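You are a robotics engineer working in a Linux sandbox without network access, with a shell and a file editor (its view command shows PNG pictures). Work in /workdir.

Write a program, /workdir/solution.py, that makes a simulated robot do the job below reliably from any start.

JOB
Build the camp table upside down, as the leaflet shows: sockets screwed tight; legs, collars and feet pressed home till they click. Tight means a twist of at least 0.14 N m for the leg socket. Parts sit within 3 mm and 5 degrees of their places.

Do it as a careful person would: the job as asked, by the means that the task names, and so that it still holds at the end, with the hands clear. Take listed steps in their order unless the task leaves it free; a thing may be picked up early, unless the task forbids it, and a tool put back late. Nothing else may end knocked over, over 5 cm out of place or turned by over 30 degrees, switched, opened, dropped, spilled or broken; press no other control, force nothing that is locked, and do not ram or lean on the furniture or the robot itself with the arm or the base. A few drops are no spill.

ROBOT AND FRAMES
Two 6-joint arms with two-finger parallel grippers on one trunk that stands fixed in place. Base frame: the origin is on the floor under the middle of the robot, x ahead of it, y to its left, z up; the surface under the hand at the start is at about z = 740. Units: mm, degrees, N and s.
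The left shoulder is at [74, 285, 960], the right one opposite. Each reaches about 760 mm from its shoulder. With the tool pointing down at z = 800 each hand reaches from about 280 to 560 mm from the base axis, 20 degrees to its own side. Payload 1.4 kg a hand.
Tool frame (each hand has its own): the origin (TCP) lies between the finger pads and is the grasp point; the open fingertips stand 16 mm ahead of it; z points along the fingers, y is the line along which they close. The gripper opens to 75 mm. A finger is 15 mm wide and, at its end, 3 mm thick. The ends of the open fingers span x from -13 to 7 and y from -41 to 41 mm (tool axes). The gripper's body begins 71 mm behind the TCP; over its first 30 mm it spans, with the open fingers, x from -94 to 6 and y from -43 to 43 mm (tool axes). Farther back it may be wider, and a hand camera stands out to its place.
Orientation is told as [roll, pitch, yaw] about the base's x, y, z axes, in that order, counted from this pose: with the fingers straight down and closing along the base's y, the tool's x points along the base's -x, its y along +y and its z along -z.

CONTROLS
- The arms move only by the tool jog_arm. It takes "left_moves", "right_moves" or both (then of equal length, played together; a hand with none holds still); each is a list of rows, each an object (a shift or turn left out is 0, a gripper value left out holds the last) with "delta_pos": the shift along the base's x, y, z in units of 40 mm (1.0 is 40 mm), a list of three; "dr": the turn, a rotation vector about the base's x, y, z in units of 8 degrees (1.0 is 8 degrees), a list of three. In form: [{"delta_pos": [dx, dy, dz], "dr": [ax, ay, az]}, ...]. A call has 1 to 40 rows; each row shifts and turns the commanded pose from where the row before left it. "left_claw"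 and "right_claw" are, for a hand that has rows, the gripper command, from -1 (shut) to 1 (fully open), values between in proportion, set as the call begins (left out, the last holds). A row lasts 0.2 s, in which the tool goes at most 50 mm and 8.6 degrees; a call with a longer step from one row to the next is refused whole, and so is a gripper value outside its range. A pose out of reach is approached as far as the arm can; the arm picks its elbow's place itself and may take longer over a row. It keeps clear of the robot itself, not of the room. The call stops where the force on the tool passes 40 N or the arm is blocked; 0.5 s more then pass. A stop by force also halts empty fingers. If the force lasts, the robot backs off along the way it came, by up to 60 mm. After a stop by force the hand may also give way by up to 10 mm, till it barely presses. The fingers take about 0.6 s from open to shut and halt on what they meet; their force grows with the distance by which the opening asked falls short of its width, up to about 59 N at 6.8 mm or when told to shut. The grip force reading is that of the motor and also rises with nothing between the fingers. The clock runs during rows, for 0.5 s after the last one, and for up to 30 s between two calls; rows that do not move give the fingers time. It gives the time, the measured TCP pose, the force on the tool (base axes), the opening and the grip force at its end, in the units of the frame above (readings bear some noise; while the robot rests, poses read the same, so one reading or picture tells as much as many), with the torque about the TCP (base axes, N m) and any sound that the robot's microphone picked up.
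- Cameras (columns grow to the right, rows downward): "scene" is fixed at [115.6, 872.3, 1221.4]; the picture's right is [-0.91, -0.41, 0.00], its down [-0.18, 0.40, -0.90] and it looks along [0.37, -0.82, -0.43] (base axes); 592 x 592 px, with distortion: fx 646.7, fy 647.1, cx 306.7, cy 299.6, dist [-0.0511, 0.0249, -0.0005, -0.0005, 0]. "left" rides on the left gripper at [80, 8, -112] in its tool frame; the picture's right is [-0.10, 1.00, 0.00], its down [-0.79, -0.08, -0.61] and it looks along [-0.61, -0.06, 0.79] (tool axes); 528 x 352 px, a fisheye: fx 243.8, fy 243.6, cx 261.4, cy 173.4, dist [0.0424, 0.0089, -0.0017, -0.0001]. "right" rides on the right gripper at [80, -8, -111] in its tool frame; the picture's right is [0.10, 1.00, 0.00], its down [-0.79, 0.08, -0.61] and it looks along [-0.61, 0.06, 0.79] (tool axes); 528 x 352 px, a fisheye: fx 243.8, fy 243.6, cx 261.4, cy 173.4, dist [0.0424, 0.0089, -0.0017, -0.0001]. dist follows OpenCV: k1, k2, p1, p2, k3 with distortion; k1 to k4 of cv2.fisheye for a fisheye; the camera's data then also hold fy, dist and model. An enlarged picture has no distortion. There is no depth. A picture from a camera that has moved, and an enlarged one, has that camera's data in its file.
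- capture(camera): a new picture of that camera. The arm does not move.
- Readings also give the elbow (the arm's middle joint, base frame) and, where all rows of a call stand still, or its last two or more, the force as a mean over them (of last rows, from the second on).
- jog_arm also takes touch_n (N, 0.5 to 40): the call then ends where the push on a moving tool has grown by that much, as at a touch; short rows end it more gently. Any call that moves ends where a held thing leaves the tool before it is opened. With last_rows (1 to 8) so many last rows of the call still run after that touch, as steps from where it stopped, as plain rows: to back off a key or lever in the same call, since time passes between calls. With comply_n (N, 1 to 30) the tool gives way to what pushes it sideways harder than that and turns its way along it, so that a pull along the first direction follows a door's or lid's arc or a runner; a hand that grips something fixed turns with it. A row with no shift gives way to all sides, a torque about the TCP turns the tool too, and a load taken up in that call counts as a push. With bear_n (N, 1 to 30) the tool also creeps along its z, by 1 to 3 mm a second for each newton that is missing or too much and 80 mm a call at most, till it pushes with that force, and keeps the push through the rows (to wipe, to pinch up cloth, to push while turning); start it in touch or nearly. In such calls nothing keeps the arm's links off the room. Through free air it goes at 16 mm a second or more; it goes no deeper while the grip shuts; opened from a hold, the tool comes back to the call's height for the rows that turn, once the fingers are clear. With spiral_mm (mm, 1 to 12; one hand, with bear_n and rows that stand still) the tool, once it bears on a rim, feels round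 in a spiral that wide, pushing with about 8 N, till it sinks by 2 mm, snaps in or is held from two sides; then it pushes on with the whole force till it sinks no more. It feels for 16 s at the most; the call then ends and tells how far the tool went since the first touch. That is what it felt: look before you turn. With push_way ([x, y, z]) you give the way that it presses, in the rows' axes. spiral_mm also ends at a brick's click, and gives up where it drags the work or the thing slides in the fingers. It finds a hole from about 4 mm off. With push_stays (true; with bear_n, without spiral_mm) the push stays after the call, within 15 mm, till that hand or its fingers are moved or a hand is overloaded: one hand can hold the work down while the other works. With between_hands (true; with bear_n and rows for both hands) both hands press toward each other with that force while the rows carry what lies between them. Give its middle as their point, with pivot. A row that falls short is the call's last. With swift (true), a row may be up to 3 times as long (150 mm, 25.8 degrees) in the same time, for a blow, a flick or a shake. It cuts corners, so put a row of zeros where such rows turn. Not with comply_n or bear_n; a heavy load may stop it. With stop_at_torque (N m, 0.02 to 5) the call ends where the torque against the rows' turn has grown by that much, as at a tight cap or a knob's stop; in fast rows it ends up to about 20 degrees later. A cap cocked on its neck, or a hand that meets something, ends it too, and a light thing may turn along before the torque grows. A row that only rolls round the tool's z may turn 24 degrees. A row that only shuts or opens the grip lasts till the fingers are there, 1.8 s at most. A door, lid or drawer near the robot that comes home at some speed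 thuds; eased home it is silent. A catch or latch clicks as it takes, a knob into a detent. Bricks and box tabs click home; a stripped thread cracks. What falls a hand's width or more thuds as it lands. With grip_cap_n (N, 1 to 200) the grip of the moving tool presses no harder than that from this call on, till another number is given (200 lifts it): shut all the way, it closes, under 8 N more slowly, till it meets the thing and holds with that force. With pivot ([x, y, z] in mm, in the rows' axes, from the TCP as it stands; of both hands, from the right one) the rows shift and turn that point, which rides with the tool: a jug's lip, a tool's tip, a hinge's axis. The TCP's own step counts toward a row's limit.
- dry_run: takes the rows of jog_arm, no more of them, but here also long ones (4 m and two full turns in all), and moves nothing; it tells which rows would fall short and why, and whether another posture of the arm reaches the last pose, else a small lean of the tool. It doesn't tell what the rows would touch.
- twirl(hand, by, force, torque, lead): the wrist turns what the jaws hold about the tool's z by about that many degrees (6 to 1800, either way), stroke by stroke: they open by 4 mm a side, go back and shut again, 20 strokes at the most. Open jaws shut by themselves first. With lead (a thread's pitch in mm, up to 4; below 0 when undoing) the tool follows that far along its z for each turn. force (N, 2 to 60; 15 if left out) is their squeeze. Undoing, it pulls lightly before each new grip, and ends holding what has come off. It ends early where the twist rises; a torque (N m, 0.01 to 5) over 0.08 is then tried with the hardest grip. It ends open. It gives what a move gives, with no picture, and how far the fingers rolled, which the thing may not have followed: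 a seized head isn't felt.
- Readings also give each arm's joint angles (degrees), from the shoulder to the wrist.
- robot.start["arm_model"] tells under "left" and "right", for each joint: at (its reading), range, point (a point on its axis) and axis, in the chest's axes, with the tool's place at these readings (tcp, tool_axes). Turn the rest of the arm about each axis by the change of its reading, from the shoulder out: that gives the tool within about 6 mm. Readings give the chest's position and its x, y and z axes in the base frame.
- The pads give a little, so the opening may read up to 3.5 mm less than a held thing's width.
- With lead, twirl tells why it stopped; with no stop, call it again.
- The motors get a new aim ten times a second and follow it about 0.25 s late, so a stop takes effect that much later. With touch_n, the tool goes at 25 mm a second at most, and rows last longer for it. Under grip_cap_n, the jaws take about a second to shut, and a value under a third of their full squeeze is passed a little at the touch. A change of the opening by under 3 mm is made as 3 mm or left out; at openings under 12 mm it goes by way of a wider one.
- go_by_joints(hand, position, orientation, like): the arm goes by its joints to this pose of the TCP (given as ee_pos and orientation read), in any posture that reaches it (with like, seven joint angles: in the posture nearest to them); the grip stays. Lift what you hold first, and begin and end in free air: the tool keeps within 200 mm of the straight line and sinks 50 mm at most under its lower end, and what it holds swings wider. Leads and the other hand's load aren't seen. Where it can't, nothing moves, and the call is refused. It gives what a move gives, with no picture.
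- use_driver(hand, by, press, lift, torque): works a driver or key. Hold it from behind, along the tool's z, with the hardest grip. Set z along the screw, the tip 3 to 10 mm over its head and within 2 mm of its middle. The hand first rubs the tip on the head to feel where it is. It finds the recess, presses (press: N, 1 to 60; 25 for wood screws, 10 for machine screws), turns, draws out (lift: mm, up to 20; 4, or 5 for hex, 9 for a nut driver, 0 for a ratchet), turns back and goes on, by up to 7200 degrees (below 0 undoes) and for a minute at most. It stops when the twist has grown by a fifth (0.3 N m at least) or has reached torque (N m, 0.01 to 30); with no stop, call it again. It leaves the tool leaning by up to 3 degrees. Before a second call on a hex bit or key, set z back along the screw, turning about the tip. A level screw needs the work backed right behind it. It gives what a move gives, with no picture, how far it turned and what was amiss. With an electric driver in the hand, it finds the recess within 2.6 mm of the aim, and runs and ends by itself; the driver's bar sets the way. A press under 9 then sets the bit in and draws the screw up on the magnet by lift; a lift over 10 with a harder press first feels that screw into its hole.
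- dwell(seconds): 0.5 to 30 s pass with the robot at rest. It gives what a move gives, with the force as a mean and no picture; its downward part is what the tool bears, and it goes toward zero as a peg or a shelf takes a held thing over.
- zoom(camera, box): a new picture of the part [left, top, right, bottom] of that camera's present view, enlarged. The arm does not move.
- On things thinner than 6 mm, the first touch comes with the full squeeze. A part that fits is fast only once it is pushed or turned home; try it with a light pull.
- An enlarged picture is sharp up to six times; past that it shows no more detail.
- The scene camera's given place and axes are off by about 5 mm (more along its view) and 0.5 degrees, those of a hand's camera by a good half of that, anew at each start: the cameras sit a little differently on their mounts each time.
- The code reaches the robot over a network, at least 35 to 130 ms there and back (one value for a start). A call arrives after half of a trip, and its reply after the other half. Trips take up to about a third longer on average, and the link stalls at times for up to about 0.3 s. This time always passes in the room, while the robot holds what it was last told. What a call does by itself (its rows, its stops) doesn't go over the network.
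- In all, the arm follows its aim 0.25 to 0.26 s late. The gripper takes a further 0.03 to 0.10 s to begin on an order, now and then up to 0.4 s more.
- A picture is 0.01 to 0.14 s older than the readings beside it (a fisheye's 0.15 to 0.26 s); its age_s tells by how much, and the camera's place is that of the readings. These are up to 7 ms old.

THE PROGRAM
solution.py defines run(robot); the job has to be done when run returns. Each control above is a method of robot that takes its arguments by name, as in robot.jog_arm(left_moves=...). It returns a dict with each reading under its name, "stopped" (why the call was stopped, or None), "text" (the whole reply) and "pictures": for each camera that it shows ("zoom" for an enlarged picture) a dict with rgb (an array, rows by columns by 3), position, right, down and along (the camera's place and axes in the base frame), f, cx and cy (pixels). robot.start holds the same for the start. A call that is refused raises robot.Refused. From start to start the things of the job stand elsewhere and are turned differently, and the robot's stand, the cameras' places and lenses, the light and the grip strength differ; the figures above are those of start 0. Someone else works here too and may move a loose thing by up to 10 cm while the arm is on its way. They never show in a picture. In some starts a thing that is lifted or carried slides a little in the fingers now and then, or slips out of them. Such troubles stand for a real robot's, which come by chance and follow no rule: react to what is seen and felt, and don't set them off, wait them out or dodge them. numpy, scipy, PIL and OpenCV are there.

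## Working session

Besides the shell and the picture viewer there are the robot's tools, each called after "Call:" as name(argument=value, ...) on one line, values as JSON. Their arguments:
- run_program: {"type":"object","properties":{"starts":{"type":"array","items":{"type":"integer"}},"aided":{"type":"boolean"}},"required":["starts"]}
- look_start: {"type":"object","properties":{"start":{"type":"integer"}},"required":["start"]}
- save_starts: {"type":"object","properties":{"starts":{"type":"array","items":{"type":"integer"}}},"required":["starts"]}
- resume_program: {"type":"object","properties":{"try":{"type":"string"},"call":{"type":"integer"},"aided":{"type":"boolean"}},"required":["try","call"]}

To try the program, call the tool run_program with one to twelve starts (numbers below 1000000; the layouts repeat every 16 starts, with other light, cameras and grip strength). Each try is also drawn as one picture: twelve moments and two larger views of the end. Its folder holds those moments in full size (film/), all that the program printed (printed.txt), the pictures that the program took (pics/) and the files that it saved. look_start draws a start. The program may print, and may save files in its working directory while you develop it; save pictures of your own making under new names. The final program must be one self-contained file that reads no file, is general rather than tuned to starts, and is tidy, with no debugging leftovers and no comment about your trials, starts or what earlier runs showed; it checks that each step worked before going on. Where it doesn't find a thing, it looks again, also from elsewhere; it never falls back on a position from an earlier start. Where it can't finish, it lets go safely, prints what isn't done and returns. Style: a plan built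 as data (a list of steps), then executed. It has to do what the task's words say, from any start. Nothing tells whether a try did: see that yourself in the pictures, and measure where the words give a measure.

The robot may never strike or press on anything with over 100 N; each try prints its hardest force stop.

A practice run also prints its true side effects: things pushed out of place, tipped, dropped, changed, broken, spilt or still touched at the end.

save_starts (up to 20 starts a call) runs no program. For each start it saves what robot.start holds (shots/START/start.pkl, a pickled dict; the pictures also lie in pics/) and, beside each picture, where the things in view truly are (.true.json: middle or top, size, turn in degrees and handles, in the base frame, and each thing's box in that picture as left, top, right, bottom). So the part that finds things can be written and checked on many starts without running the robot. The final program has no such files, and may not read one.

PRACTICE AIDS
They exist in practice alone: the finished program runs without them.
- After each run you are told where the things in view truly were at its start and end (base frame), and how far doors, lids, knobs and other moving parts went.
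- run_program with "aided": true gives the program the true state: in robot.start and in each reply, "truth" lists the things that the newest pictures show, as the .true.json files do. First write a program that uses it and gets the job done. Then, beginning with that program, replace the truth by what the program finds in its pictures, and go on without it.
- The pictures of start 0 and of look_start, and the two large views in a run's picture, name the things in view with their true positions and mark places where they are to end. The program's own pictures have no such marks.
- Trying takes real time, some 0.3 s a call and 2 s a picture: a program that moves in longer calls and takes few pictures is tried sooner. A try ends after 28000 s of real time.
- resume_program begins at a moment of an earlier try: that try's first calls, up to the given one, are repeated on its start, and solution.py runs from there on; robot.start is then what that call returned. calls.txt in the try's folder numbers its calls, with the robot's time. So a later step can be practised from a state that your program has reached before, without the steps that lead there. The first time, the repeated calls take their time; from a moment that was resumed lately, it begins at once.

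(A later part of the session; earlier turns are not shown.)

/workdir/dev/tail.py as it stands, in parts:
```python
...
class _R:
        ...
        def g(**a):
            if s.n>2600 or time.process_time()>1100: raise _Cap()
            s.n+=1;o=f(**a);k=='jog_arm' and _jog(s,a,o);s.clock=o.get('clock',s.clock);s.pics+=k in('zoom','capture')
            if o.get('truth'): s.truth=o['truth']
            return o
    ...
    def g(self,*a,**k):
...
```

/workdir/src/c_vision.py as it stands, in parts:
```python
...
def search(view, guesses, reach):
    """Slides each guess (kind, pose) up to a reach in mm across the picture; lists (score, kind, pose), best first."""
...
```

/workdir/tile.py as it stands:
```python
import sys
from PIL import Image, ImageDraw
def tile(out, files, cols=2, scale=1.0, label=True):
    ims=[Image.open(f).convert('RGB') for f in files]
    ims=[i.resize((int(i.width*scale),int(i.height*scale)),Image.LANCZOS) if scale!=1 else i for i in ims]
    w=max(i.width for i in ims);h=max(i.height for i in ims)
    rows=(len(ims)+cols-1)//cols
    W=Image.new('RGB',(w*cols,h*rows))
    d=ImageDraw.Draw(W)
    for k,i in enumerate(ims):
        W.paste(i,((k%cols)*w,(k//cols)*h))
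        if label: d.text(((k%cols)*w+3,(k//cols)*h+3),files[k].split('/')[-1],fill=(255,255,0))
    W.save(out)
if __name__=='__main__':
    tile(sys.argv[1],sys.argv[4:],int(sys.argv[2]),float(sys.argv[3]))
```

```bash
cd /workdir && python tile.py /tmp/a.png 4 1.0 runs/030_start49/dbg/1183_refit_foot.jpg runs/030_start49/dbg/1191_measure* runs/030_start49/dbg/1198_gauge* runs/030_start49/dbg/1240_gauge* runs/030_start49/dbg/1275_refit* && cat src/b_shapes.py
```

```text
# ---------------------------------------------------------------- the kit and the hands

# Heights are counted from the board's face, places from the middle of the board or the top.
BOARD_HALF, BOARD_THICK = np.array([155.0, 418.5]), 11.0
BOARD_HEIGHT = 740 + BOARD_THICK
TABLE_LOW, TABLE_HIGH = np.array([-200.0, -620.0]), np.array([450.0, 620.0])
TOP_HALF, TOP_THICK = np.array([115.0, 160.0]), 6.0
STOCK = {"socket": 4, "leg": 4, "long brace": 2, "short brace": 2, "collar": 4, "foot": 4}
TOPPINGS = ("collar", "foot")
CORNERS = [(85.0, -130.0), (85.0, 130.0), (-85.0, -130.0), (-85.0, 130.0)]
CUPS = [(115.0, -212.0 - 57 * k) for k in range(4)]
CRADLES = [("short brace", 211.0), ("short brace", 269.0), ("long brace", 327.0), ("long brace", 385.0)]
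LEAFLET = (shift(170, 0, -BOARD_THICK) @ spin(EY, 25), (0, -235, 0), (200, 235, 340))
RING = np.stack([np.cos(np.arange(48) * math.pi / 24), np.sin(np.arange(48) * math.pi / 24)], -1)


def lathe(material, profile, frame=np.eye(4)):
    """Convex pieces (material, vertices) of a turned shape given as (radius, height) pairs."""
    rings = [carry(frame, np.c_[r * RING, np.full(len(RING), z)]) for r, z in profile]
    return [(material, np.vstack(pair)) for pair in zip(rings, rings[1:])]


def block(low, high):
    return np.array(list(itertools.product(*zip(low, high))), float)


@dataclass
class Shape:
    """Convex pieces for vision, cylinders for collisions, and what matters for gripping it.

    The bands (from, to, diameter) lie along z; in a brace, whose eyes lie a rod's length to each
    side, along x. The tilts are those in which it rests on a level surface.
    """
    pieces: list
    cylinders: list
    height: float
    bands: list = ()
    rod: float = 0.0
    eyes: list = ()
    symmetries: np.ndarray = field(default_factory=lambda: spin(UP, np.arange(0, 360, 10)))
    tilts: tuple = (0,)
    squeeze: float = 200.0

    @property
    def middle(self):
        return np.array([0, 0, self.height / 2])

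    @property
    def long(self):
        return self.rod > 0 or self.height > 50

    @property
    def mouth(self):
        return self.height * UP

    @property
    def openings(self):
        """The middles of the openings that go on first."""
        return np.outer([-1, 1] if self.rod else [0], self.rod * EX)

    @property
    def vertices(self):
        return np.vstack([vertices for _, vertices in self.pieces])


def turned(profiles, steps, bands=(), **more):
    pieces = [piece for material, profile in profiles for piece in lathe(material, profile)]
    cylinders = [((0, 0, low), (0, 0, high), diameter / 2) for low, high, diameter in steps]
    return Shape(pieces, cylinders, steps[-1][1], bands or steps, **more)


def brace_shape(half):
    rod = lathe("steel", [(3.5, z) for z in np.linspace(25 - half, half - 25, 5)], shift(z=5) @ spin(EY, 90))
    cylinders, eyes = [((25 - half, 0, 5), (half - 25, 0, 5), 3.5)], []
    for end in (-1, 1):
        ring = lathe("dark", [(11.3, 0), (12, 0.7), (12, 9.3), (11.3, 10)], shift(x=end * half))
        eyes.append(ring + [("dark", block((end * (half - 25), -5, 0.5), (end * (half - 11), 5, 9.5)))])
        cylinders.append(((end * half, 0, 0), (end * half, 0, 10), 12))
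        cylinders.append(((end * (half - 25), 0, 5), (end * (half - 11), 0, 5), 6))
    return Shape(sum(eyes, rod), cylinders, 10, [(26 - half, half - 26, 7)], half, eyes, spin(UP, [0, 180]))


SHAPES = {
    "socket": turned([("dark", [(14.85, 0), (14.85, 14), (12, 20.3), (12, 39.4), (11.5, 40)])],
                     [(0, 16, 30), (16, 20, 27), (20, 40, 24)], [(0, 14, 30), (20, 40, 24)], tilts=(0, 96.4, 180)),
    "leg": turned([("orange", [(6.5, 0), (8, 1.5), (8, 45), (8, 87.5), (7.5, 88)]),
                   ("steel", [(6, 88), (6, 125), (6, 158), (4.5, 160)])],
                  [(0, 88, 16), (88, 160, 12)], tilts=(90,)),
    "collar": turned([("blue", [(10.4, 0), (11, 0.6), (11, 11.4), (10.4, 12)])], [(0, 12, 22)], tilts=(0, 90)),
    "foot": turned([("rubber", [(10.1, 0), (10.1, 12.6), (11.5, 17.6), (11.5, 21)]), ("cap", [(11.5, 21), (9.8, 22.7)])],
                   [(0, 14, 20.2), (14, 22.7, 23)], [(0, 12.6, 20.2), (15.5, 22, 23)], tilts=(0, 85.4, 180), squeeze=6),
    "long brace": brace_shape(130),
    "short brace": brace_shape(85),
    "stud": turned([("steel", [(3.9, 0), (3.9, 9.8), (2.8, 11.2)])], [(0, 11.2, 8)]),
    "cup": turned([("steel", [(13, 0), (13, 22)])], [(0, 22, 26)]),
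}


def resting(kind, tilt, heading, at):
    """The pose of a part that rests at this tilt, its middle over a point of a level surface."""
    shape = SHAPES[kind]
    frame = spin(UP, heading) @ spin(EY, tilt) @ shift(*-shape.middle)
    return moved(frame, at - UP * carry(frame, shape.vertices)[:, 2].min())


# Cross sections of a finger from its tip back: z, least x, and its thickness at the front and back edges.
FINGER = [(16, -5.6, 2.7, 2.7), (-11.4, -25.4, 7.6, 5), (-35, -39.3, 17.2, 10), (-53, -68, 25, 18), (-63, -94, 26, 22)]
EYE = pose(rotation(-37.6 * EY) @ rotation(90 * UP), (80, 0, -112))
CAMERA_BODY = block((7, -22, -140), (105, 22, -105))


def finger_pieces(width, sections=FINGER):
    """Both fingers as convex pieces in the tool frame."""
    rings = [np.array([(7, 0, z), (x, 0, z), (7, front, z), (x, back, z)]) + [0, width / 2, 0]
             for z, x, front, back in sections]
    return [np.vstack(pair) * [1, side, 1] for side in (1, -1) for pair in zip(rings, rings[1:])]


def hand_pieces(width):
    half = max(45, width / 2 + 26)
    body = [block((-94, -half, -74), (7, half, -63)), block((-94, -43, -101), (7, 43, -74))]
    body += [vertices for _, vertices in lathe("dark", [(31, -200), (31, -101)], shift(x=-TOOL_OFFSET))]
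    return finger_pieces(width) + body


# How far above the top's face the parts belong, and how far they slide onto what they are put on.
LEG_FLOOR = 18.0
SEATS = {"socket": 0, "leg": LEG_FLOOR, "long brace": LEG_FLOOR + 85, "short brace": LEG_FLOOR + 95,
         "collar": LEG_FLOOR + 106, "foot": LEG_FLOOR + 146}
TRAVEL = {kind: {"socket": 11.2, "leg": 40}.get(kind, LEG_FLOOR + 160) - seat for kind, seat in SEATS.items()}


def supports_of(kind, slot):
    """The kinds and slots of what a part is put on."""
    slots = [slot, slot + (1 if kind == "long brace" else 2)] if SHAPES[kind].rod else [slot]
    return [({"socket": "stud", "leg": "socket"}.get(kind, "leg"), k) for k in slots]


def home(kind, slot):
    x, y = CORNERS[slot]
    height = TOP_THICK + SEATS[kind]
    if kind == "long brace":
        return shift(x, 0, height) @ spin(UP, 90)
    return shift(x * (kind != "short brace"), y, height)
```

View /tmp/a.png

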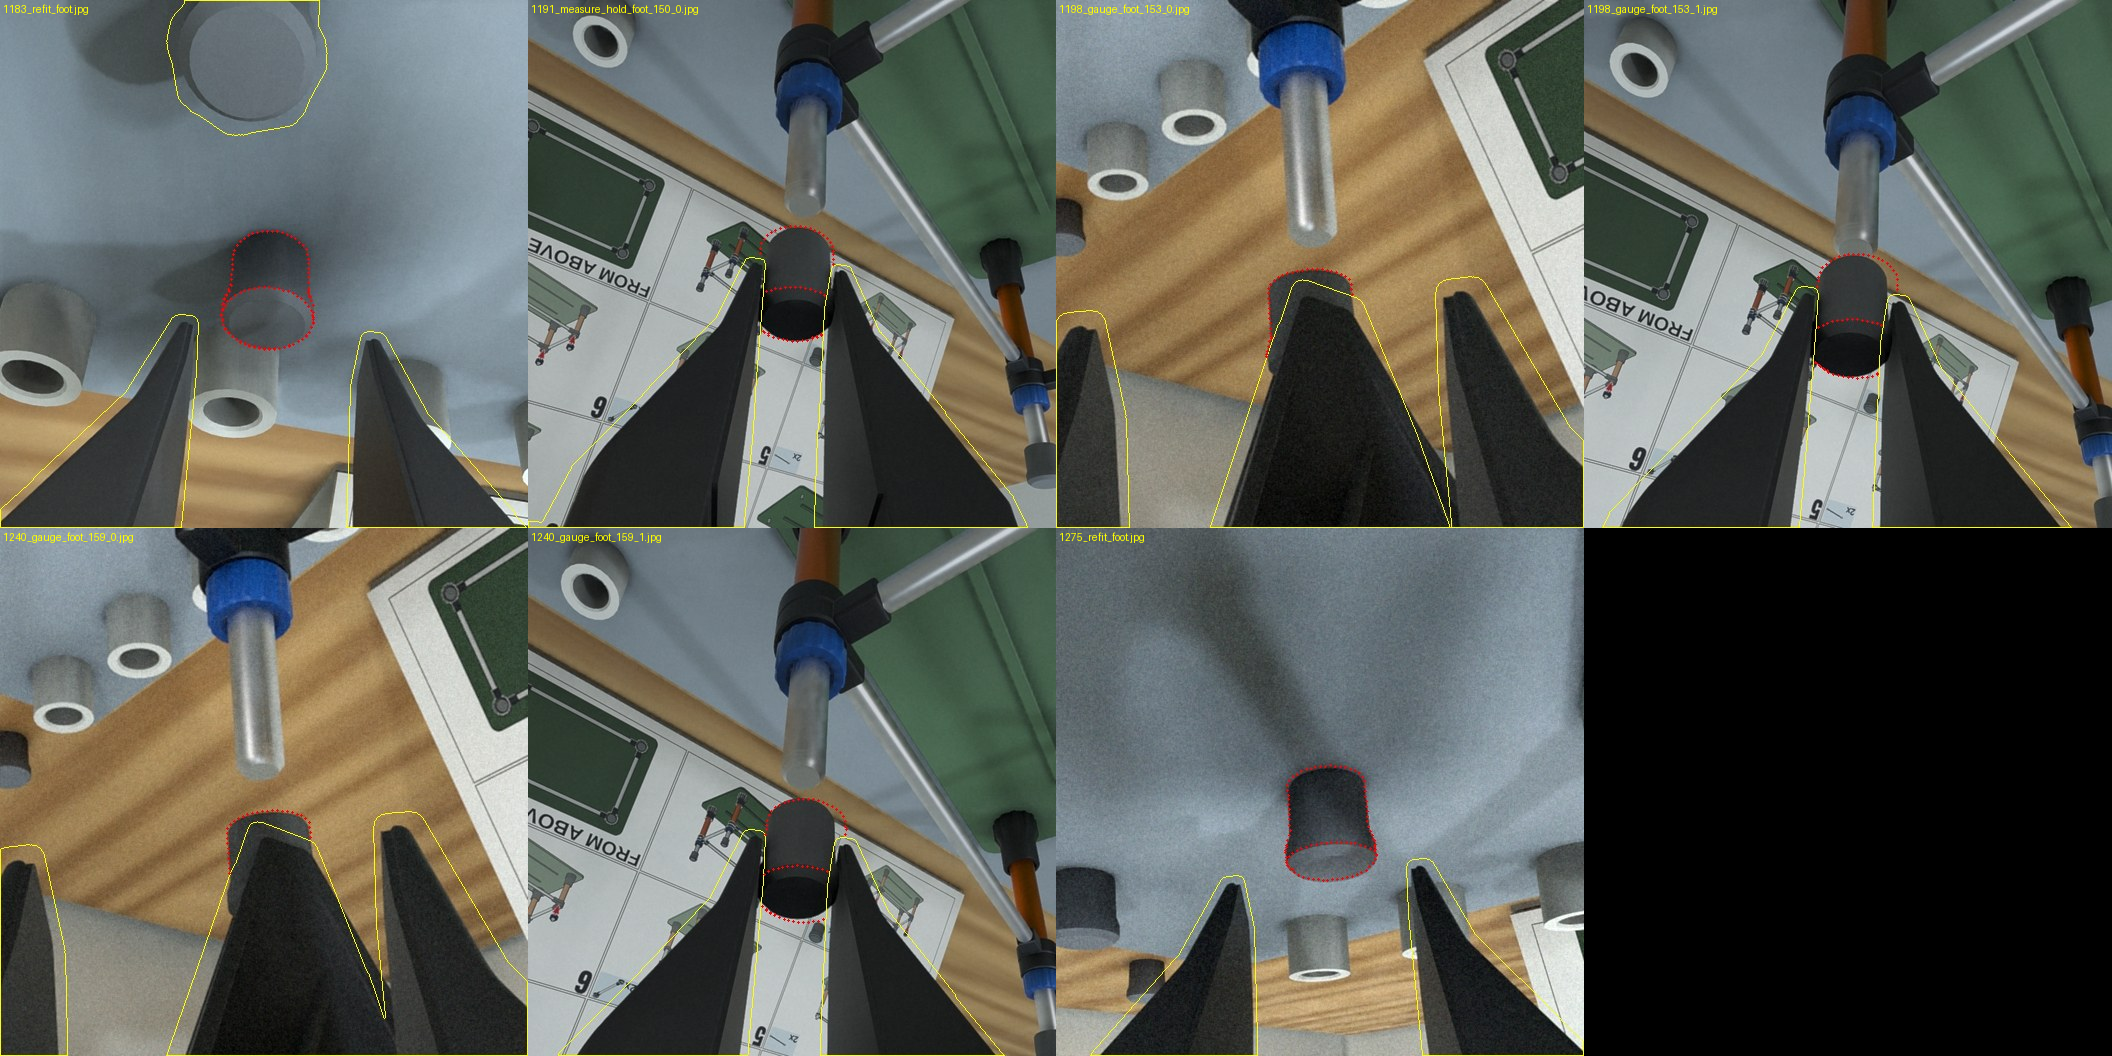

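```bash
cd /workdir && cat > /tmp/foot.py <<'E'
import re,glob,sys
for d in sorted(glob.glob('runs/02[6-9]_start*')+glob.glob('runs/030_start*')):
    try: L=open(d+'/out.txt').read().split('\n')
    except: continue
    cur=None;res=[]
    for i,l in enumerate(L):
        m=re.search(r'\] perform (\S+)',l)
        if m: cur=m.group(1)
        m=re.search(r'grasp <foot.*M\((\w+) (\S+) w(\d+) \[([^\]]*)\]',l)
        if m: g=m.groups()
        if cur and cur.startswith('foot') and re.search(r'\] seek ',l):
            j=i+1;n=0;w=None
            while j<len(L) and not re.search(r'\] = (True|False)',L[j]):
                mm=re.search(r' w ([\d.]+)',L[j])
                if mm: w=float(mm.group(1));n+=1
                j+=1
            if j<len(L): res.append((w,n,L[j].split('= ')[1][0],g[1],g[3].split()[-1]))
    if res: print(d[5:],' '.join(f"{w}/{n}{ok}({a},{z})" for w,n,ok,a,z in res))
E
python /tmp/foot.py
```

```text
(no output)
```

```bash
cd /workdir && cat dev/o; grep -n "seek" runs/030_start49/out.txt | tail -5;  tail -3 runs/030_start49/jog.txt
```

```text
#!/bin/bash
# usage: o run [from] [to] [all]
f=/workdir/runs/$1/out.txt
awk -v a=${2:-0} -v b=${3:-999999} '{n=substr($1,2)+0; if($1 ~ /^\[/) cur=n; if(cur>=a && cur<=b) print}' $f | { if [ -z "$4" ]; then grep -v -e ' obs ' -e ' \. ' -e 'relocate' -e 'measure_hold' -e 'hover ' -e '  = ' -e ' release' -e 'survey \[' -e 'inspect '; else cat; fi; } | sed -e 's/  */ /g' | cut -c1-${W:-190}
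1489:[1370 2321]           . seek [451.3 -50.2 960.2] lag [-0.2  0.3 -0.2 -0.6 -1.4 -2.5] F [0.8 1.1 0. ] Mz -0.01 w 21.8
1490:[1371 2322]           . seek [450.6 -52.8 957. ] lag [ 0.1  0.4 -0.  -1.2 -0.3 -1.1] F [0.9 0.8 1.1] Mz 0.02 w 21.8
1491:[1372 2322]           . seek [450.3 -52.7 956. ] lag [-0.1  0.5 -0.  -1.9 -1.1 -1.8] F [-0.6 -0.5  0.6] Mz 0.02 w 21.8
1492:[1373 2324]           . seek [450.6 -53.  954.7] lag [-0.3  0.8 -0.1 -3.2 -1.4 -2.3] F [ 0.4  0.3 -0.8] Mz -0.02 w 21.8
1493:[1374 2324]           . seek [450.8 -51.7 952.9] lag [ 0.2  0.1 -0.1 -0.4 -0.7  0.8] F [0.9 1.3 0.3] Mz 0.03 w 21.8
1384 right call 5 32.63 19.71 84.30 46.39 89.27 -0.76 32.66 19.78 84.65 46.17 89.44 -0.82
1385 left call 10 -0.10 -13.06 59.72 83.19 90.71 0.31 0.47 -14.73 63.65 80.78 91.01 0.17
1386 right call 13 0.25 -15.36 65.00 80.31 90.38 0.52 0.13 -14.58 63.55 80.93 90.28 0.15
```

```bash
cd /workdir && sed -i 's/L=open(d+.\/out.txt.).read().split(.\\n.)/L=[re.sub(" +"," ",x) for x in open(d+"\/out.txt").read().split("\\n")]/' /tmp/foot.py && python /tmp/foot.py
```

```text
028_start32 21.5/4T(ga40+,25.6) 16.8/12F(ga30+,26.5) 16.8/12F(ga30+,26.5) 16.8/12F(ga30+,26.5) 21.8/6T(ga20+,27.2) 21.5/3T(ga20+,27.2) 21.8/10T(ga30+,26.5)
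028_start33 21.3/4T(ga40+,25.6) 16.3/12F(ga30+,26.5) 16.3/12F(ga30+,26.5) 16.3/12F(ga30+,26.5) 16.5/12F(ga40+,25.6) 16.5/12F(ga40+,25.6) 16.5/12F(ga40+,25.6) 16.5/12F(ga30+,26.5) 16.5/12F(ga30+,26.5) 16.5/12F(ga30+,26.5) 16.7/12F(ga30+,26.5) 16.7/12F(ga30+,26.5) 16.7/12F(ga30+,26.5) 16.7/12F(ga40+,25.6) 16.7/12F(ga40+,25.6) 16.7/12F(ga40+,25.6) 17.1/12F(ga20+,27.2) 21.5/9T(ga20+,27.2)
028_start34 21.6/3T(ga50+,25.3) 17.0/12F(ga50+,25.3) 17.0/12F(ga50+,25.3) 17.0/12F(ga50+,25.3) 16.7/12F(ga20+,27.2) 16.7/12F(ga20+,27.2) 16.7/12F(ga20+,27.2) 17.0/12F(ga30+,29.2) 17.0/12F(ga30+,29.2) 17.0/12F(ga30+,29.2) 17.0/12F(ga20+,24.9) 16.7/12F(ga20+,24.9) 16.7/12F(ga20+,24.9) 17.3/12F(ga20+,23.4) 17.3/12F(ga20+,23.4) 17.0/12F(ga20+,23.4) 16.7/12F(ga20+,23.4) 16.7/12F(ga20+,23.4) 16.7/12F(ga20+,23.4)
028_start35 21.5/5T(ga40+,25.6) 17.0/12F(ga30+,26.5) 17.0/12F(ga30+,26.5) 17.0/12F(ga30+,26.5) 17.0/12F(ga40+,25.6) 17.0/12F(ga40+,25.6) 17.0/12F(ga40+,25.6) 21.1/5T(ga20+,27.2) 16.6/12F(ga40+,27.6) 17.0/12F(ga40+,27.6) 16.6/12F(ga40+,27.6) 21.8/3T(ga40+,25.6) 21.5/3T(ga30+,26.5)
028_start37 17.3/12F(ga30+,29.2) 16.9/12F(ga30+,29.2) 16.9/12F(ga30+,29.2) 21.2/3T(ga30+,26.5) 16.9/12F(ga40+,25.6) 16.9/12F(ga40+,25.6) 16.9/12F(ga40+,25.6) 21.2/4T(ga30+,26.5) 17.3/12F(ga50+,25.3) 17.3/12F(ga50+,25.3) 17.3/12F(ga50+,25.3) 17.3/12F(ga20+,27.2) 17.3/12F(ga20+,27.2) 16.9/12F(ga20+,27.2)
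028_start38 16.6/12F(ga20+,27.2) 16.4/12F(ga40+,25.6) 16.4/12F(ga40+,25.6) 16.4/12F(ga40+,25.6)
028_start39 16.8/12F(ga40+,25.6) 16.8/12F(ga40+,25.6) 16.8/12F(ga40+,25.6) 16.8/12F(ga30+,26.5) 16.8/12F(ga30+,26.5) 16.8/12F(ga30+,26.5) 16.4/12F(ga30+,29.2) 16.4/12F(ga30+,29.2) 16.4/12F(ga30+,29.2) 16.8/12F(ga30+,29.2) 16.8/12F(ga30+,29.2) 16.8/12F(ga30+,29.2) 16.8/12F(ga10+,27.6) 16.8/12F(ga10+,27.6) 16.8/12F(ga10+,27.6) 21.2/2T(ga30+,29.2) 16.4/12F(ga40+,27.6) 16.4/12F(ga40+,27.6) 16.4/12F(ga40+,27.6) 16.8/12F(ga30+,26.5) 16.8/12F(ga30+,26.5) 16.8/12F(ga30+,26.5)
028_start40 21.4/8T(ga50+,25.3) 17.2/12F(ga40+,25.6) 17.2/12F(ga40+,25.6) 17.2/12F(ga40+,25.6) 17.2/12F(ga40+,21.7) 17.2/12F(ga40+,21.7) 17.2/12F(ga40+,21.7)
028_start41 21.5/3T(ga40+,25.6) 16.5/12F(ga20+,27.2) 16.5/12F(ga20+,27.2) 16.5/12F(ga20+,27.2) 16.8/12F(ga10+,27.6) 16.8/12F(ga10+,27.6) 16.8/12F(ga10+,27.6) 21.0/2T(ga20+,27.2) 21.5/4T(ga20+,27.2)
028_start42 21.5/2T(ga40+,25.6) 21.5/2T(ga30+,26.5) 21.8/9T(ga50+,25.3) 21.5/4T(ga20+,27.2)
028_start43 21.2/5T(ga50+,25.3) 21.6/3T(ga20+,27.2) 17.0/12F(ga40+,25.6) 17.0/12F(ga40+,25.6) 17.0/12F(ga40+,25.6) 21.6/3T(ga20+,27.2) 21.2/5T(ga40+,25.6)
030_start45 21.8/2T(ga50+,25.3) 21.6/5T(ga20+,27.2) 21.6/2T(ga30+,26.5) 21.8/6T(ga10+,27.6)
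030_start47 21.5/5T(ga40+,25.6) 19.4/13F(ga30+,26.5) 21.5/5T(ga30+,26.5) 21.7/6T(ga40+,25.6) 21.7/5T(ga10+,27.6)
030_start49 21.6/5T(ga40-,25.6) 18.7/13F(ga20+,27.2) 18.7/13F(ga20+,27.2) 18.7/13F(ga20+,27.2) 21.6/6T(ga40+,25.6) 22.0/6T(ga20+,27.2) 21.8/5T(ga30+,29.2)
030_start51 22.0/4T(ga30+,26.5) 21.8/6T(ga30+,26.5) 22.0/6T(ga40+,25.6) 22.0/5T(ga20+,27.2)
030_start54 21.6/4T(ga30+,26.5) 21.9/6T(ga50+,25.3) 21.9/5T(ga20+,27.2) 21.9/6T(ga50+,25.3)
030_start55 21.6/5T(ga50+,25.3) 22.1/13F(ga30+,26.5) 22.1/13F(ga30+,26.5) 22.1/13F(ga30+,26.5) 21.8/4T(ga30+,26.5) 21.6/4T(ga20+,27.2) 21.6/2T(ga30+,29.2)
```

```bash
cd /workdir && grep -n -E "grasp <foot|\. grip|\. pinch" runs/030_start47/out.txt | sed 's/  */ /g' | tail -22 | cut -c1-170; echo; grep -n -E "w 19\.[0-9]" runs/030_start47/out.txt | sed 's/  */ /g' | tail -16 | cut -c1-170; echo;  W=170 dev/o 030_start55 1265 1380 | head -70
```

```text
1097:[1079 1832] . grip [ 273.8 -402.1 759.5] lag [ 0. -0.1 0. 0.9 -0.3 0.5] F [-0.8 0.2 0.4] Mz -0.02 w 19.6
1136:[1113 1874] . grip [307.3 -42.8 899.5] lag [-0.2 0.4 -0.2 -0.6 -1.9 -2.8] F [-1.2 -0.7 0.4] Mz -0.01 w 36.5
1142:[1114 1876] grasp <foot board None> M(left ga40+ w23 [-6.1 0. 25.6] S[533. 177.2 921.6]t0)
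1143:[1115 1878] . grip [ 224.1 106.7 1053.7] lag [-0.1 -0.1 0. 0.4 0.2 0.8] F [-0.3 0.5 -0.6] Mz 0.01 w 35.5
1148:[1125 1896] . grip [ 479.2 -150.4 780.4] lag [ 0.3 0.2 -0. -1.3 1.3 -3.6] F [-0.2 0. -0.1] Mz 0.02 w 20.3
1172:[1145 1921] . grip [525.8 174.3 948.7] lag [ 0.5 0.5 0.2 -0.2 0.4 -1.7] F [-1.2 -0.9 3. ] Mz 0.06 w 21.3
1183:[1153 1930] . grip [526.9 174.3 948.7] lag [ 0.3 0.7 0.1 -4.2 1.7 -5.3] F [-1. 0.3 -0.2] Mz 0.02 w 37.2
1189:[1154 1932] grasp <foot board None> M(right ga30+ w23 [-4.7 0. 26.5] S[479.3 -77.4 921.6]t0)
1190:[1155 1935] . grip [ 443.1 23.8 1071.4] lag [ 0.1 -0. -0.1 0.3 -0.4 1. ] F [-0.3 -0.9 -0.1] Mz -0.04 w 36.5
1195:[1163 1949] . grip [ 430. -268. 780.1] lag [ 0.2 0. 0.2 -1.6 -0.3 -2.2] F [-0.2 -0.5 -0.2] Mz -0.01 w 19.4
1244:[1204 1995] . grip [472.4 -81.6 946.2] lag [ 0.2 0.6 0.1 -0.1 -0.2 -1.7] F [-0.7 -0.6 1.1] Mz -0.01 w 21.1
1255:[1212 2004] . grip [472.2 -81.5 945.4] lag [ 0.1 0.8 0.3 -3.2 -0.9 -4.8] F [ 0.7 -0.4 0.8] Mz -0.01 w 37.0
1261:[1213 2005] grasp <foot board None> M(right ga40+ w23 [-6.1 0. 25.6] S[365.3 208.4 921.6]t0)
1262:[1214 2007] . grip [454.8 -90.5 972. ] lag [ 0.4 -0.7 0. 1.7 1.7 5.1] F [ 0.3 -0.1 -1.7] Mz 0.05 w 37.0
1267:[1221 2020] . grip [ 371.9 -344.8 777.5] lag [-0.2 0.5 0.2 -2. 0. -0.8] F [-0.1 -1.2 -0.5] Mz 0.01 w 19.8
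1292:[1244 2048] . grip [359.7 205.1 948.2] lag [-0.9 0.7 0. -1.1 -2.5 -4.9] F [ 0.3 2.5 -0.5] Mz 0.01 w 21.3
1303:[1253 2058] . grip [353.6 206.1 947.7] lag [-1.4 0.6 -0. 2.3 -1.8 -5.4] F [ 0.8 -1.3 -0.9] Mz -0.02 w 37.2
1309:[1254 2060] grasp <foot board None> M(right ga10+ w23 [-1.6 0. 27.6] S[309.6 -45.5 921.8]t0)
1310:[1255 2062] . grip [344.4 182.2 967.8] lag [ 1.5 -0.6 -0.3 -0.2 1.7 7. ] F [ 0. 1.3 -0.5] Mz -0.01 w 37.2
1315:[1265 2080] . grip [ 498.7 -334.5 779.3] lag [-0.3 -0.1 0.2 1.3 -0.3 0.8] F [ 0.5 -0.1 0.4] Mz -0.01 w 19.8
1339:[1286 2105] . grip [306.7 -44.7 947.6] lag [-1.2 0.6 -0.4 0.9 -2.7 -7.3] F [-1. -0.9 2.2] Mz 0.03 w 21.3
1351:[1295 2115] . grip [305.1 -45.2 945.7] lag [-0.1 0.1 -0.4 1.3 -0.5 -2.5] F [-1.7 -1.7 -1.7] Mz 0.02 w 37.2

1212:[1177 1967] . seek [473.2 -81. 961.1] lag [-1.1 1.6 0. -4.4 -2.4 -7.1] F [-1.3 -0.3 0.9] Mz 0.02 w 19.4
1213:[1178 1968] . seek [472.4 -79.9 961.3] lag [-1.2 2. -0. -5.4 -4. -9.1] F [-0.3 0. 1.9] Mz 0.05 w 19.4
1214:[1179 1969] . seek [472.8 -81.1 961.6] lag [ -1.6 2.5 0.1 -7.3 -4.2 -11.2] F [3.2 1.7 4.7] Mz 0.0 w 19.4
1215:[1180 1970] . seek [472.8 -80.8 961.3] lag [ -1.5 2.3 0.1 -7.2 -4.4 -10.8] F [-1.3 0.1 0.5] Mz 0.01 w 19.4
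1216:[1181 1971] . seek [472.6 -79.8 961.2] lag [ -1.6 2.5 0. -8.2 -4.9 -10.8] F [1. 0.6 2.3] Mz 0.03 w 19.4
1217:[1182 1972] . seek [472.6 -83.4 959.8] lag [-1.4 2.3 0.1 -8.3 -3.2 -9.3] F [1.7 1.4 1.4] Mz 0.02 w 19.4
1218:[1183 1973] . seek [471.8 -81.3 959.2] lag [-1.1 2.1 0.2 -7.4 -2.4 -8.7] F [-0.8 -0.2 0. ] Mz 0.02 w 19.4
1219:[1184 1974] . seek [471.8 -83. 958.2] lag [ -1.8 3.8 0.3 -14.2 -5.1 -15.8] F [1.9 0.1 3.6] Mz 0.02 w 19.4
1220:[1185 1975] . seek [472.2 -83.6 958.3] lag [ -1.8 3.7 0.3 -11.6 -4.3 -16. ] F [2.4 0.9 4.1] Mz -0.02 w 19.4
1221:[1186 1976] . seek [471. -81.6 958.1] lag [ -1.9 3.9 0.1 -13.3 -4.4 -15.7] F [1.3 0.4 3. ] Mz 0.02 w 19.4
1222:[1187 1977] . seek [472.1 -83.9 958.3] lag [ -2.3 3.9 0.3 -13.3 -5.8 -16. ] F [3. 2.1 3.7] Mz -0.01 w 19.4
1224:[1188 1978] . ease [475.7 -83.7 962.2] lag [-0.4 0.7 0.3 -3.6 -0.2 -4. ] F [-0.2 -0.6 0.1] Mz -0.04 w 19.4
1235:[1198 1988] . seek [472.9 -81.1 958.8] lag [ 0. 0.2 0.1 -0.6 -0.7 -1.7] F [1.2 0.5 0.4] Mz 0.02 w 19.4
1236:[1199 1989] . seek [471.6 -81.1 957.6] lag [ 0. 0.4 -0. -0.3 -1.2 -2.4] F [-4.1 -2. -1.7] Mz -0.02 w 19.8
1267:[1221 2020] . grip [ 371.9 -344.8 777.5] lag [-0.2 0.5 0.2 -2. 0. -0.8] F [-0.1 -1.2 -0.5] Mz 0.01 w 19.8
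1315:[1265 2080] . grip [ 498.7 -334.5 779.3] lag [-0.3 -0.1 0.2 1.3 -0.3 0.8] F [ 0.5 -0.1 0.4] Mz -0.01 w 19.8

[1266 2214] lower [588.1 46.8 946.8] -1
[1270 2218] press [588.1 46.8 946.8] 14.00
[1286 2238] SETBACK the foot didn't click
[1286 2238] FAILED _perform2 foot/1 the foot didn't click
[1286 2238] recover
[1286 2238] CHECKPOINT cp20 pics 307 cpu 639
[1286 2238] perform foot/0
[1286 2238] press foot/0
[1286 2238] deliver foot/0
[1286 2238] route foot [ 612.3 -330. 762.4] [M(right ga30+ w23 [-4.7 0. 26.5] S[ 560. -206.3 920.9]t0)] 1s
[1286 2238] grasp <foot board None> M(right ga30+ w23 [-4.7 0. 26.5] S[ 560. -206.3 920.9]t0)
[1290 2248] remeasure right <foot board None>
[1291 2248] refit foot [ 613.9 -329.7 762.5] tilt 1.0 q0.94 v1.0 moved [ 0. -0.4 -0.1 1.5 0.2 0.1]
[1298 2259] place right <foot right None> S[ 560. -206.3 920.9]t0
[1301 2262] fit foot [ 557.5 -209.3 977.3] tilt 0.1 q0.85 n55 moved [-0.1 0.1 -0. 0.7 0. 0.2]
[1302 2264] gauge right <foot right None> [<leg top 0>]
[1307 2269] fit leg [ 554. -208.7 936.3] tilt 0.0 q0.75 n118 moved [ 0. -0. -0. 0.1 -0.3 1.4]
[1307 2269] fit leg [ 553.7 -208.7 936.3] tilt 0.0 q0.59 n136 moved [ 0. 0. -0. -0.2 -0.3 1.3]
[1307 2269] fit foot [ 558.1 -205.6 947.1] tilt 0.6 q0.91 n91 moved [-0.3 -0.1 0. -0.6 0. -0.7]
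[1307 2269] sd [ 6.7 4.7 14.9 2.1 2.1 6.4] eyes [-154. 274. 119.] [-123. -32. 81.]
[1308 2271] seek [ 555.4 -207.3 962.1] [[ 553.9 -208.4 934.9]] 6 [[ 0. -0.]
[1325 2289] gauge right <foot right None> [<leg top 0>]
[1329 2290] fit leg [ 554.9 -207.7 936.2] tilt 0.0 q0.76 n119 moved [ 0. -0. -0. 1.1 0.7 1.2]
[1329 2290] fit leg [ 553.7 -210.2 935.7] tilt 0.0 q0.56 n137 moved [ 0. 0. -0. -0.1 -1.8 0.8]
[1329 2290] fit foot [ 558.6 -204.9 951. ] tilt 2.0 q0.91 n98 moved [ 0.4 1.8 0.1 -1.1 2. 0.6]
[1329 2290] sd [ 6.1 4.5 14.9 2.1 1.9 6.4] eyes [-156. 273. 117.] [-123. -32. 80.]
[1333 2296] seek [ 555.6 -209.1 961.5] [[ 553.9 -208.4 935. ]] 6 [[ 0. -0.]
[1349 2312] gauge right <foot right None> [<leg top 0>]
[1353 2314] fit leg [ 554.8 -207.9 935.9] tilt 0.0 q0.75 n118 moved [ 0. -0. -0. 0.9 0.5 1. ]
[1353 2314] fit leg [ 553.5 -211.1 935.9] tilt 0.0 q0.58 n134 moved [ 0. 0. -0. -0.4 -2.7 1. ]
[1353 2314] fit foot [ 559.3 -206.2 949.3] tilt 4.6 q0.90 n102 moved [-0.9 4.3 0. -1.6 0.4 0.2]
[1353 2314] sd [ 6.4 4.7 14.9 2.1 1.9 6.4] eyes [-157. 275. 119.] [-123. -31. 76.]
[1359 2322] seek [ 555.2 -209.9 961. ] [[ 553.9 -208.4 935. ]] 6 [[ 0. -0.]
[1375 2338] SETBACK the foot didn't go on
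[1375 2338] FAILED _perform2 foot/0 the foot didn't go on
[1375 2338] recover
[1375 2338] free_hand right
[1377 2340] put_away right <foot right None>
[1377 2340] place right <foot right None> S[ 582.8 -297.7 751. ]t0
```

```bash
cd /workdir && cat > /tmp/foot.py <<'E'
import re,glob,sys
for d in sorted(glob.glob('runs/%s_start*'%sys.argv[1])):
    try: L=[re.sub(" +"," ",x) for x in open(d+"/out.txt").read().split("\n")]
    except: continue
    cur=None;res=[]
    for i,l in enumerate(L):
        m=re.search(r'\] perform (\S+)',l)
        if m: cur=m.group(1)
        m=re.search(r'grasp <foot.*M\((\w+) (\S+) w(\d+) \[([^\]]*)\]',l)
        if m: g=m.groups()
        if cur and cur.startswith('foot') and re.search(r'\] seek ',l):
            j=i+1;n=0;w=None
            while j<len(L) and not re.search(r'\] = (True|False)',L[j]):
                mm=re.search(r' w ([\d.]+)',L[j])
                if mm: w=w or float(mm.group(1));n+=1
                j+=1
            if j<len(L): res.append((w,n,L[j].split('= ')[1][0],g[0][0],g[3].split()[-1]))
    if res: print(d[5:],' '.join(f"{w}/{n}{ok}({a})" for w,n,ok,a,z in res))
E
python /tmp/foot.py 030;  W=170 dev/o 030_start55 1255 1327 all | grep -E " \. |press|lower|seek" | head -70
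```

```text
030_start45 21.8/2T(r) 21.4/5T(r) 21.6/2T(r) 21.8/6T(r)
030_start47 21.5/5T(l) 19.4/13F(r) 19.4/5T(r) 21.7/6T(r) 21.7/5T(r)
030_start49 21.6/5T(l) 18.7/13F(r) 18.7/13F(r) 18.7/13F(r) 20.2/6T(l) 22.0/6T(r) 21.8/5T(r)
030_start51 22.0/4T(l) 20.0/6T(r) 20.0/6T(r) 22.0/5T(r)
030_start54 21.6/4T(r) 20.9/6T(l) 20.2/5T(r) 21.9/6T(l)
030_start55 21.6/5T(r) 22.1/13F(r) 22.1/13F(r) 22.1/13F(r) 21.1/4T(r) 21.1/4T(r) 21.6/2T(r)
[1256 2204] . slide [587.3 46.4 958.5] lag [ 0.2 -0.8 -0.1 0.8 0.3 5.9] F [6. 4.2 1.1] Mz -0.01 w 21.6
[1261 2209] seek [588.1 46.8 960.8] [[598.4 50.8 934.9]] 6 [[ 0.1 -0. ]
[1262 2210] . seek [589.6 48.5 961.3] lag [-0.3 0.6 -0.1 -1.3 -1.7 -4.2] F [4.1 2.8 2.6] Mz -0.01 w 21.6
[1263 2211] . seek [588.1 46.8 958.5] lag [-0.4 0.7 -0.2 -2.1 -1.9 -5.1] F [-5.7 -3.9 -1.9] Mz 0.03 w 21.6
[1264 2212] . seek [588. 46.4 955.3] lag [-0.7 1.2 -0.1 -3.3 -2.4 -5.7] F [-2.4 -1.9 0.2] Mz 0.02 w 21.6
[1265 2213] . seek [588.3 45.6 949.7] lag [-0.9 1.4 -0.2 -4.9 -2.6 -3.8] F [1.7 2.4 0.8] Mz 0.01 w 21.6
[1266 2214] . seek [588.1 47. 949.6] lag [-0.1 0.2 -0.2 -0.7 -1.2 -0.9] F [5.1 3.2 0.9] Mz 0.05 w 21.6
[1266 2214] lower [588.1 46.8 946.8] -1
[1270 2218] . grip [587.9 47.6 946.8] lag [-0.3 0.5 -0.2 0.2 -0.7 -8.1] F [-0.1 -0.5 2.8] Mz 0.03 w 21.1
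[1270 2218] press [588.1 46.8 946.8] 14.00
[1271 2219] . press [588. 46.9 946.1] lag [ -1.9 3. -0.4 -7.7 -5.5 -20.8] F [-1.6 -1. 1.8] Mz 0.03 w 21.1
[1272 2220] . press [587.1 47.3 944.4] lag [ -4.3 6.2 -0.3 -15.2 -11.9 -40.7] F [-1.5 -1.5 4. ] Mz 0.02 w 21.1
[1273 2221] . press [586.7 47.6 943.2] lag [ -6.4 9.3 -0.3 -24.2 -18.8 -61.1] F [-1.9 -2. 6.6] Mz 0.02 w 21.1
[1274 2222] . press [587.4 44.9 941.4] lag [ -8.5 12.1 -0.3 -35.1 -23.2 -79.4] F [-2.4 -1.7 7.4] Mz -0.03 w 21.1
[1275 2224] . ease [588.5 46.2 946.9] lag [-0.5 1.1 0. -1. -1.2 -5.7] F [-1.5 -1.5 -0.6] Mz 0.0 w 21.1
[1277 2226] . press [584.5 47.6 942.2] lag [ -6.7 9.7 -0.2 -24.2 -20.3 -67.5] F [ 1.4 0.8 10.4] Mz 0.01 w 21.1
[1278 2227] . ease [585.2 47. 947.5] lag [ 0.1 0.8 0.3 -0.7 0.6 -5.3] F [-1.7 -0.7 0.3] Mz 0.0 w 21.1
[1280 2230] . press [584.5 47.5 941.3] lag [ -6.5 9.6 -0. -24.5 -20.4 -70.4] F [-5.4 -5.5 8.9] Mz 0.0 w 21.1
[1281 2231] . ease [585.3 47.6 947.5] lag [ 0.1 0.5 0.4 -0.8 -0.1 -6.3] F [-1.4 -0.4 0.8] Mz 0.01 w 21.1
[1283 2233] . press [586.1 46.6 940.5] lag [ -6.4 9.3 -0.1 -26.7 -19.8 -75.6] F [-1. -0.9 12.2] Mz -0.02 w 21.1
[1284 2235] . ease [586. 46.6 947.3] lag [ 0.2 0. -0.1 0.1 0.1 -6.8] F [-3.8 -1.6 0.4] Mz -0.01 w 21.1
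[1285 2236] . grip [586.3 46.3 947.6] lag [ 0.2 0.1 -0.1 -0.2 0.4 -7.1] F [-2.2 -1.3 -0.9] Mz 0.03 w 37.2
[1286 2238] press foot/0
[1287 2240] . grip [562.5 33.1 961.7] lag [ 0.2 -0.2 -0. 0.4 -1. 9.4] F [0.8 0.3 0.9] Mz 0.03 w 37.2
[1297 2257] . grip [ 609.4 -327.5 778.6] lag [ 0.1 0. -0.2 -0.3 -0.8 -0.9] F [0.1 0.8 0.4] Mz 0.0 w 20.4
[1308 2271] seek [ 555.4 -207.3 962.1] [[ 553.9 -208.4 934.9]] 6 [[ 0. -0.]
[1309 2272] . seek [ 556.9 -207. 961.8] lag [-0.3 0.5 0. -1.5 -0.3 -3.3] F [1. 0.8 2. ] Mz -0.03 w 22.1
[1310 2273] . seek [ 556.1 -206.3 961.8] lag [-0.4 1.1 -0. -2.8 -1.5 -5.5] F [0.6 0.5 1.9] Mz 0.0 w 22.1
[1311 2274] . seek [ 556.4 -207.9 961.3] lag [-0.5 1.6 0. -4.7 -0.7 -7.1] F [-0.3 -0.9 -0.1] Mz 0.02 w 22.1
[1312 2276] . seek [ 556. -205.8 960.8] lag [-0.5 2.1 -0.2 -6.1 -2.8 -8.6] F [-4.6 -1.2 -0.6] Mz -0.01 w 22.1
[1313 2276] . seek [ 556.1 -207.8 961. ] lag [ -0.8 2.7 0.1 -8. -2. -10.9] F [-0.1 -0.3 2.2] Mz 0.0 w 22.1
[1314 2278] . seek [ 556.1 -207.4 961. ] lag [ -0.7 2.7 -0.3 -7.9 -2.1 -10.8] F [-0.2 0.4 0.7] Mz -0.03 w 22.1
[1315 2278] . seek [ 555.8 -206.5 961.7] lag [ -0.8 2.9 -0. -8.7 -2.4 -11.5] F [-0.7 -0.4 1.2] Mz 0.02 w 22.1
[1316 2280] . seek [ 556. -208.3 961.3] lag [ -0.9 2.9 -0. -8.8 -2.2 -11.1] F [-0.2 0.8 2. ] Mz -0.01 w 22.1
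[1317 2281] . seek [ 555.7 -205.8 961.1] lag [ -0.7 2.4 -0.1 -8.3 -2.7 -10.8] F [-3. -1.7 -1.1] Mz 0.04 w 22.1
[1318 2282] . seek [ 555.3 -208.3 961.6] lag [ -0.8 2.9 -0. -9.8 -2.1 -11.4] F [1.4 0.8 2.8] Mz -0.02 w 22.1
[1319 2283] . seek [ 555.5 -208.2 961.1] lag [ -0.9 2.9 0.1 -7.8 -1.8 -10.9] F [-1. -0.4 0.4] Mz 0.02 w 22.1
[1320 2284] . seek [ 555. -206. 961.5] lag [ -0.7 2.9 -0. -9.2 -1.7 -11.3] F [0.1 0.2 0.1] Mz 0.05 w 22.1
[1321 2285] . seek [ 553.9 -208.9 961.2] lag [ -0.6 2.5 -0. -7.4 -2.4 -10.9] F [-1.1 0.1 0.7] Mz -0.03 w 22.1
[1322 2286] . ease [ 556.5 -207.1 964.2] lag [-0.4 0.7 -0.1 -2.5 -1.8 -3.2] F [ 1.7 1.1 -0.1] Mz -0.03 w 22.1
```

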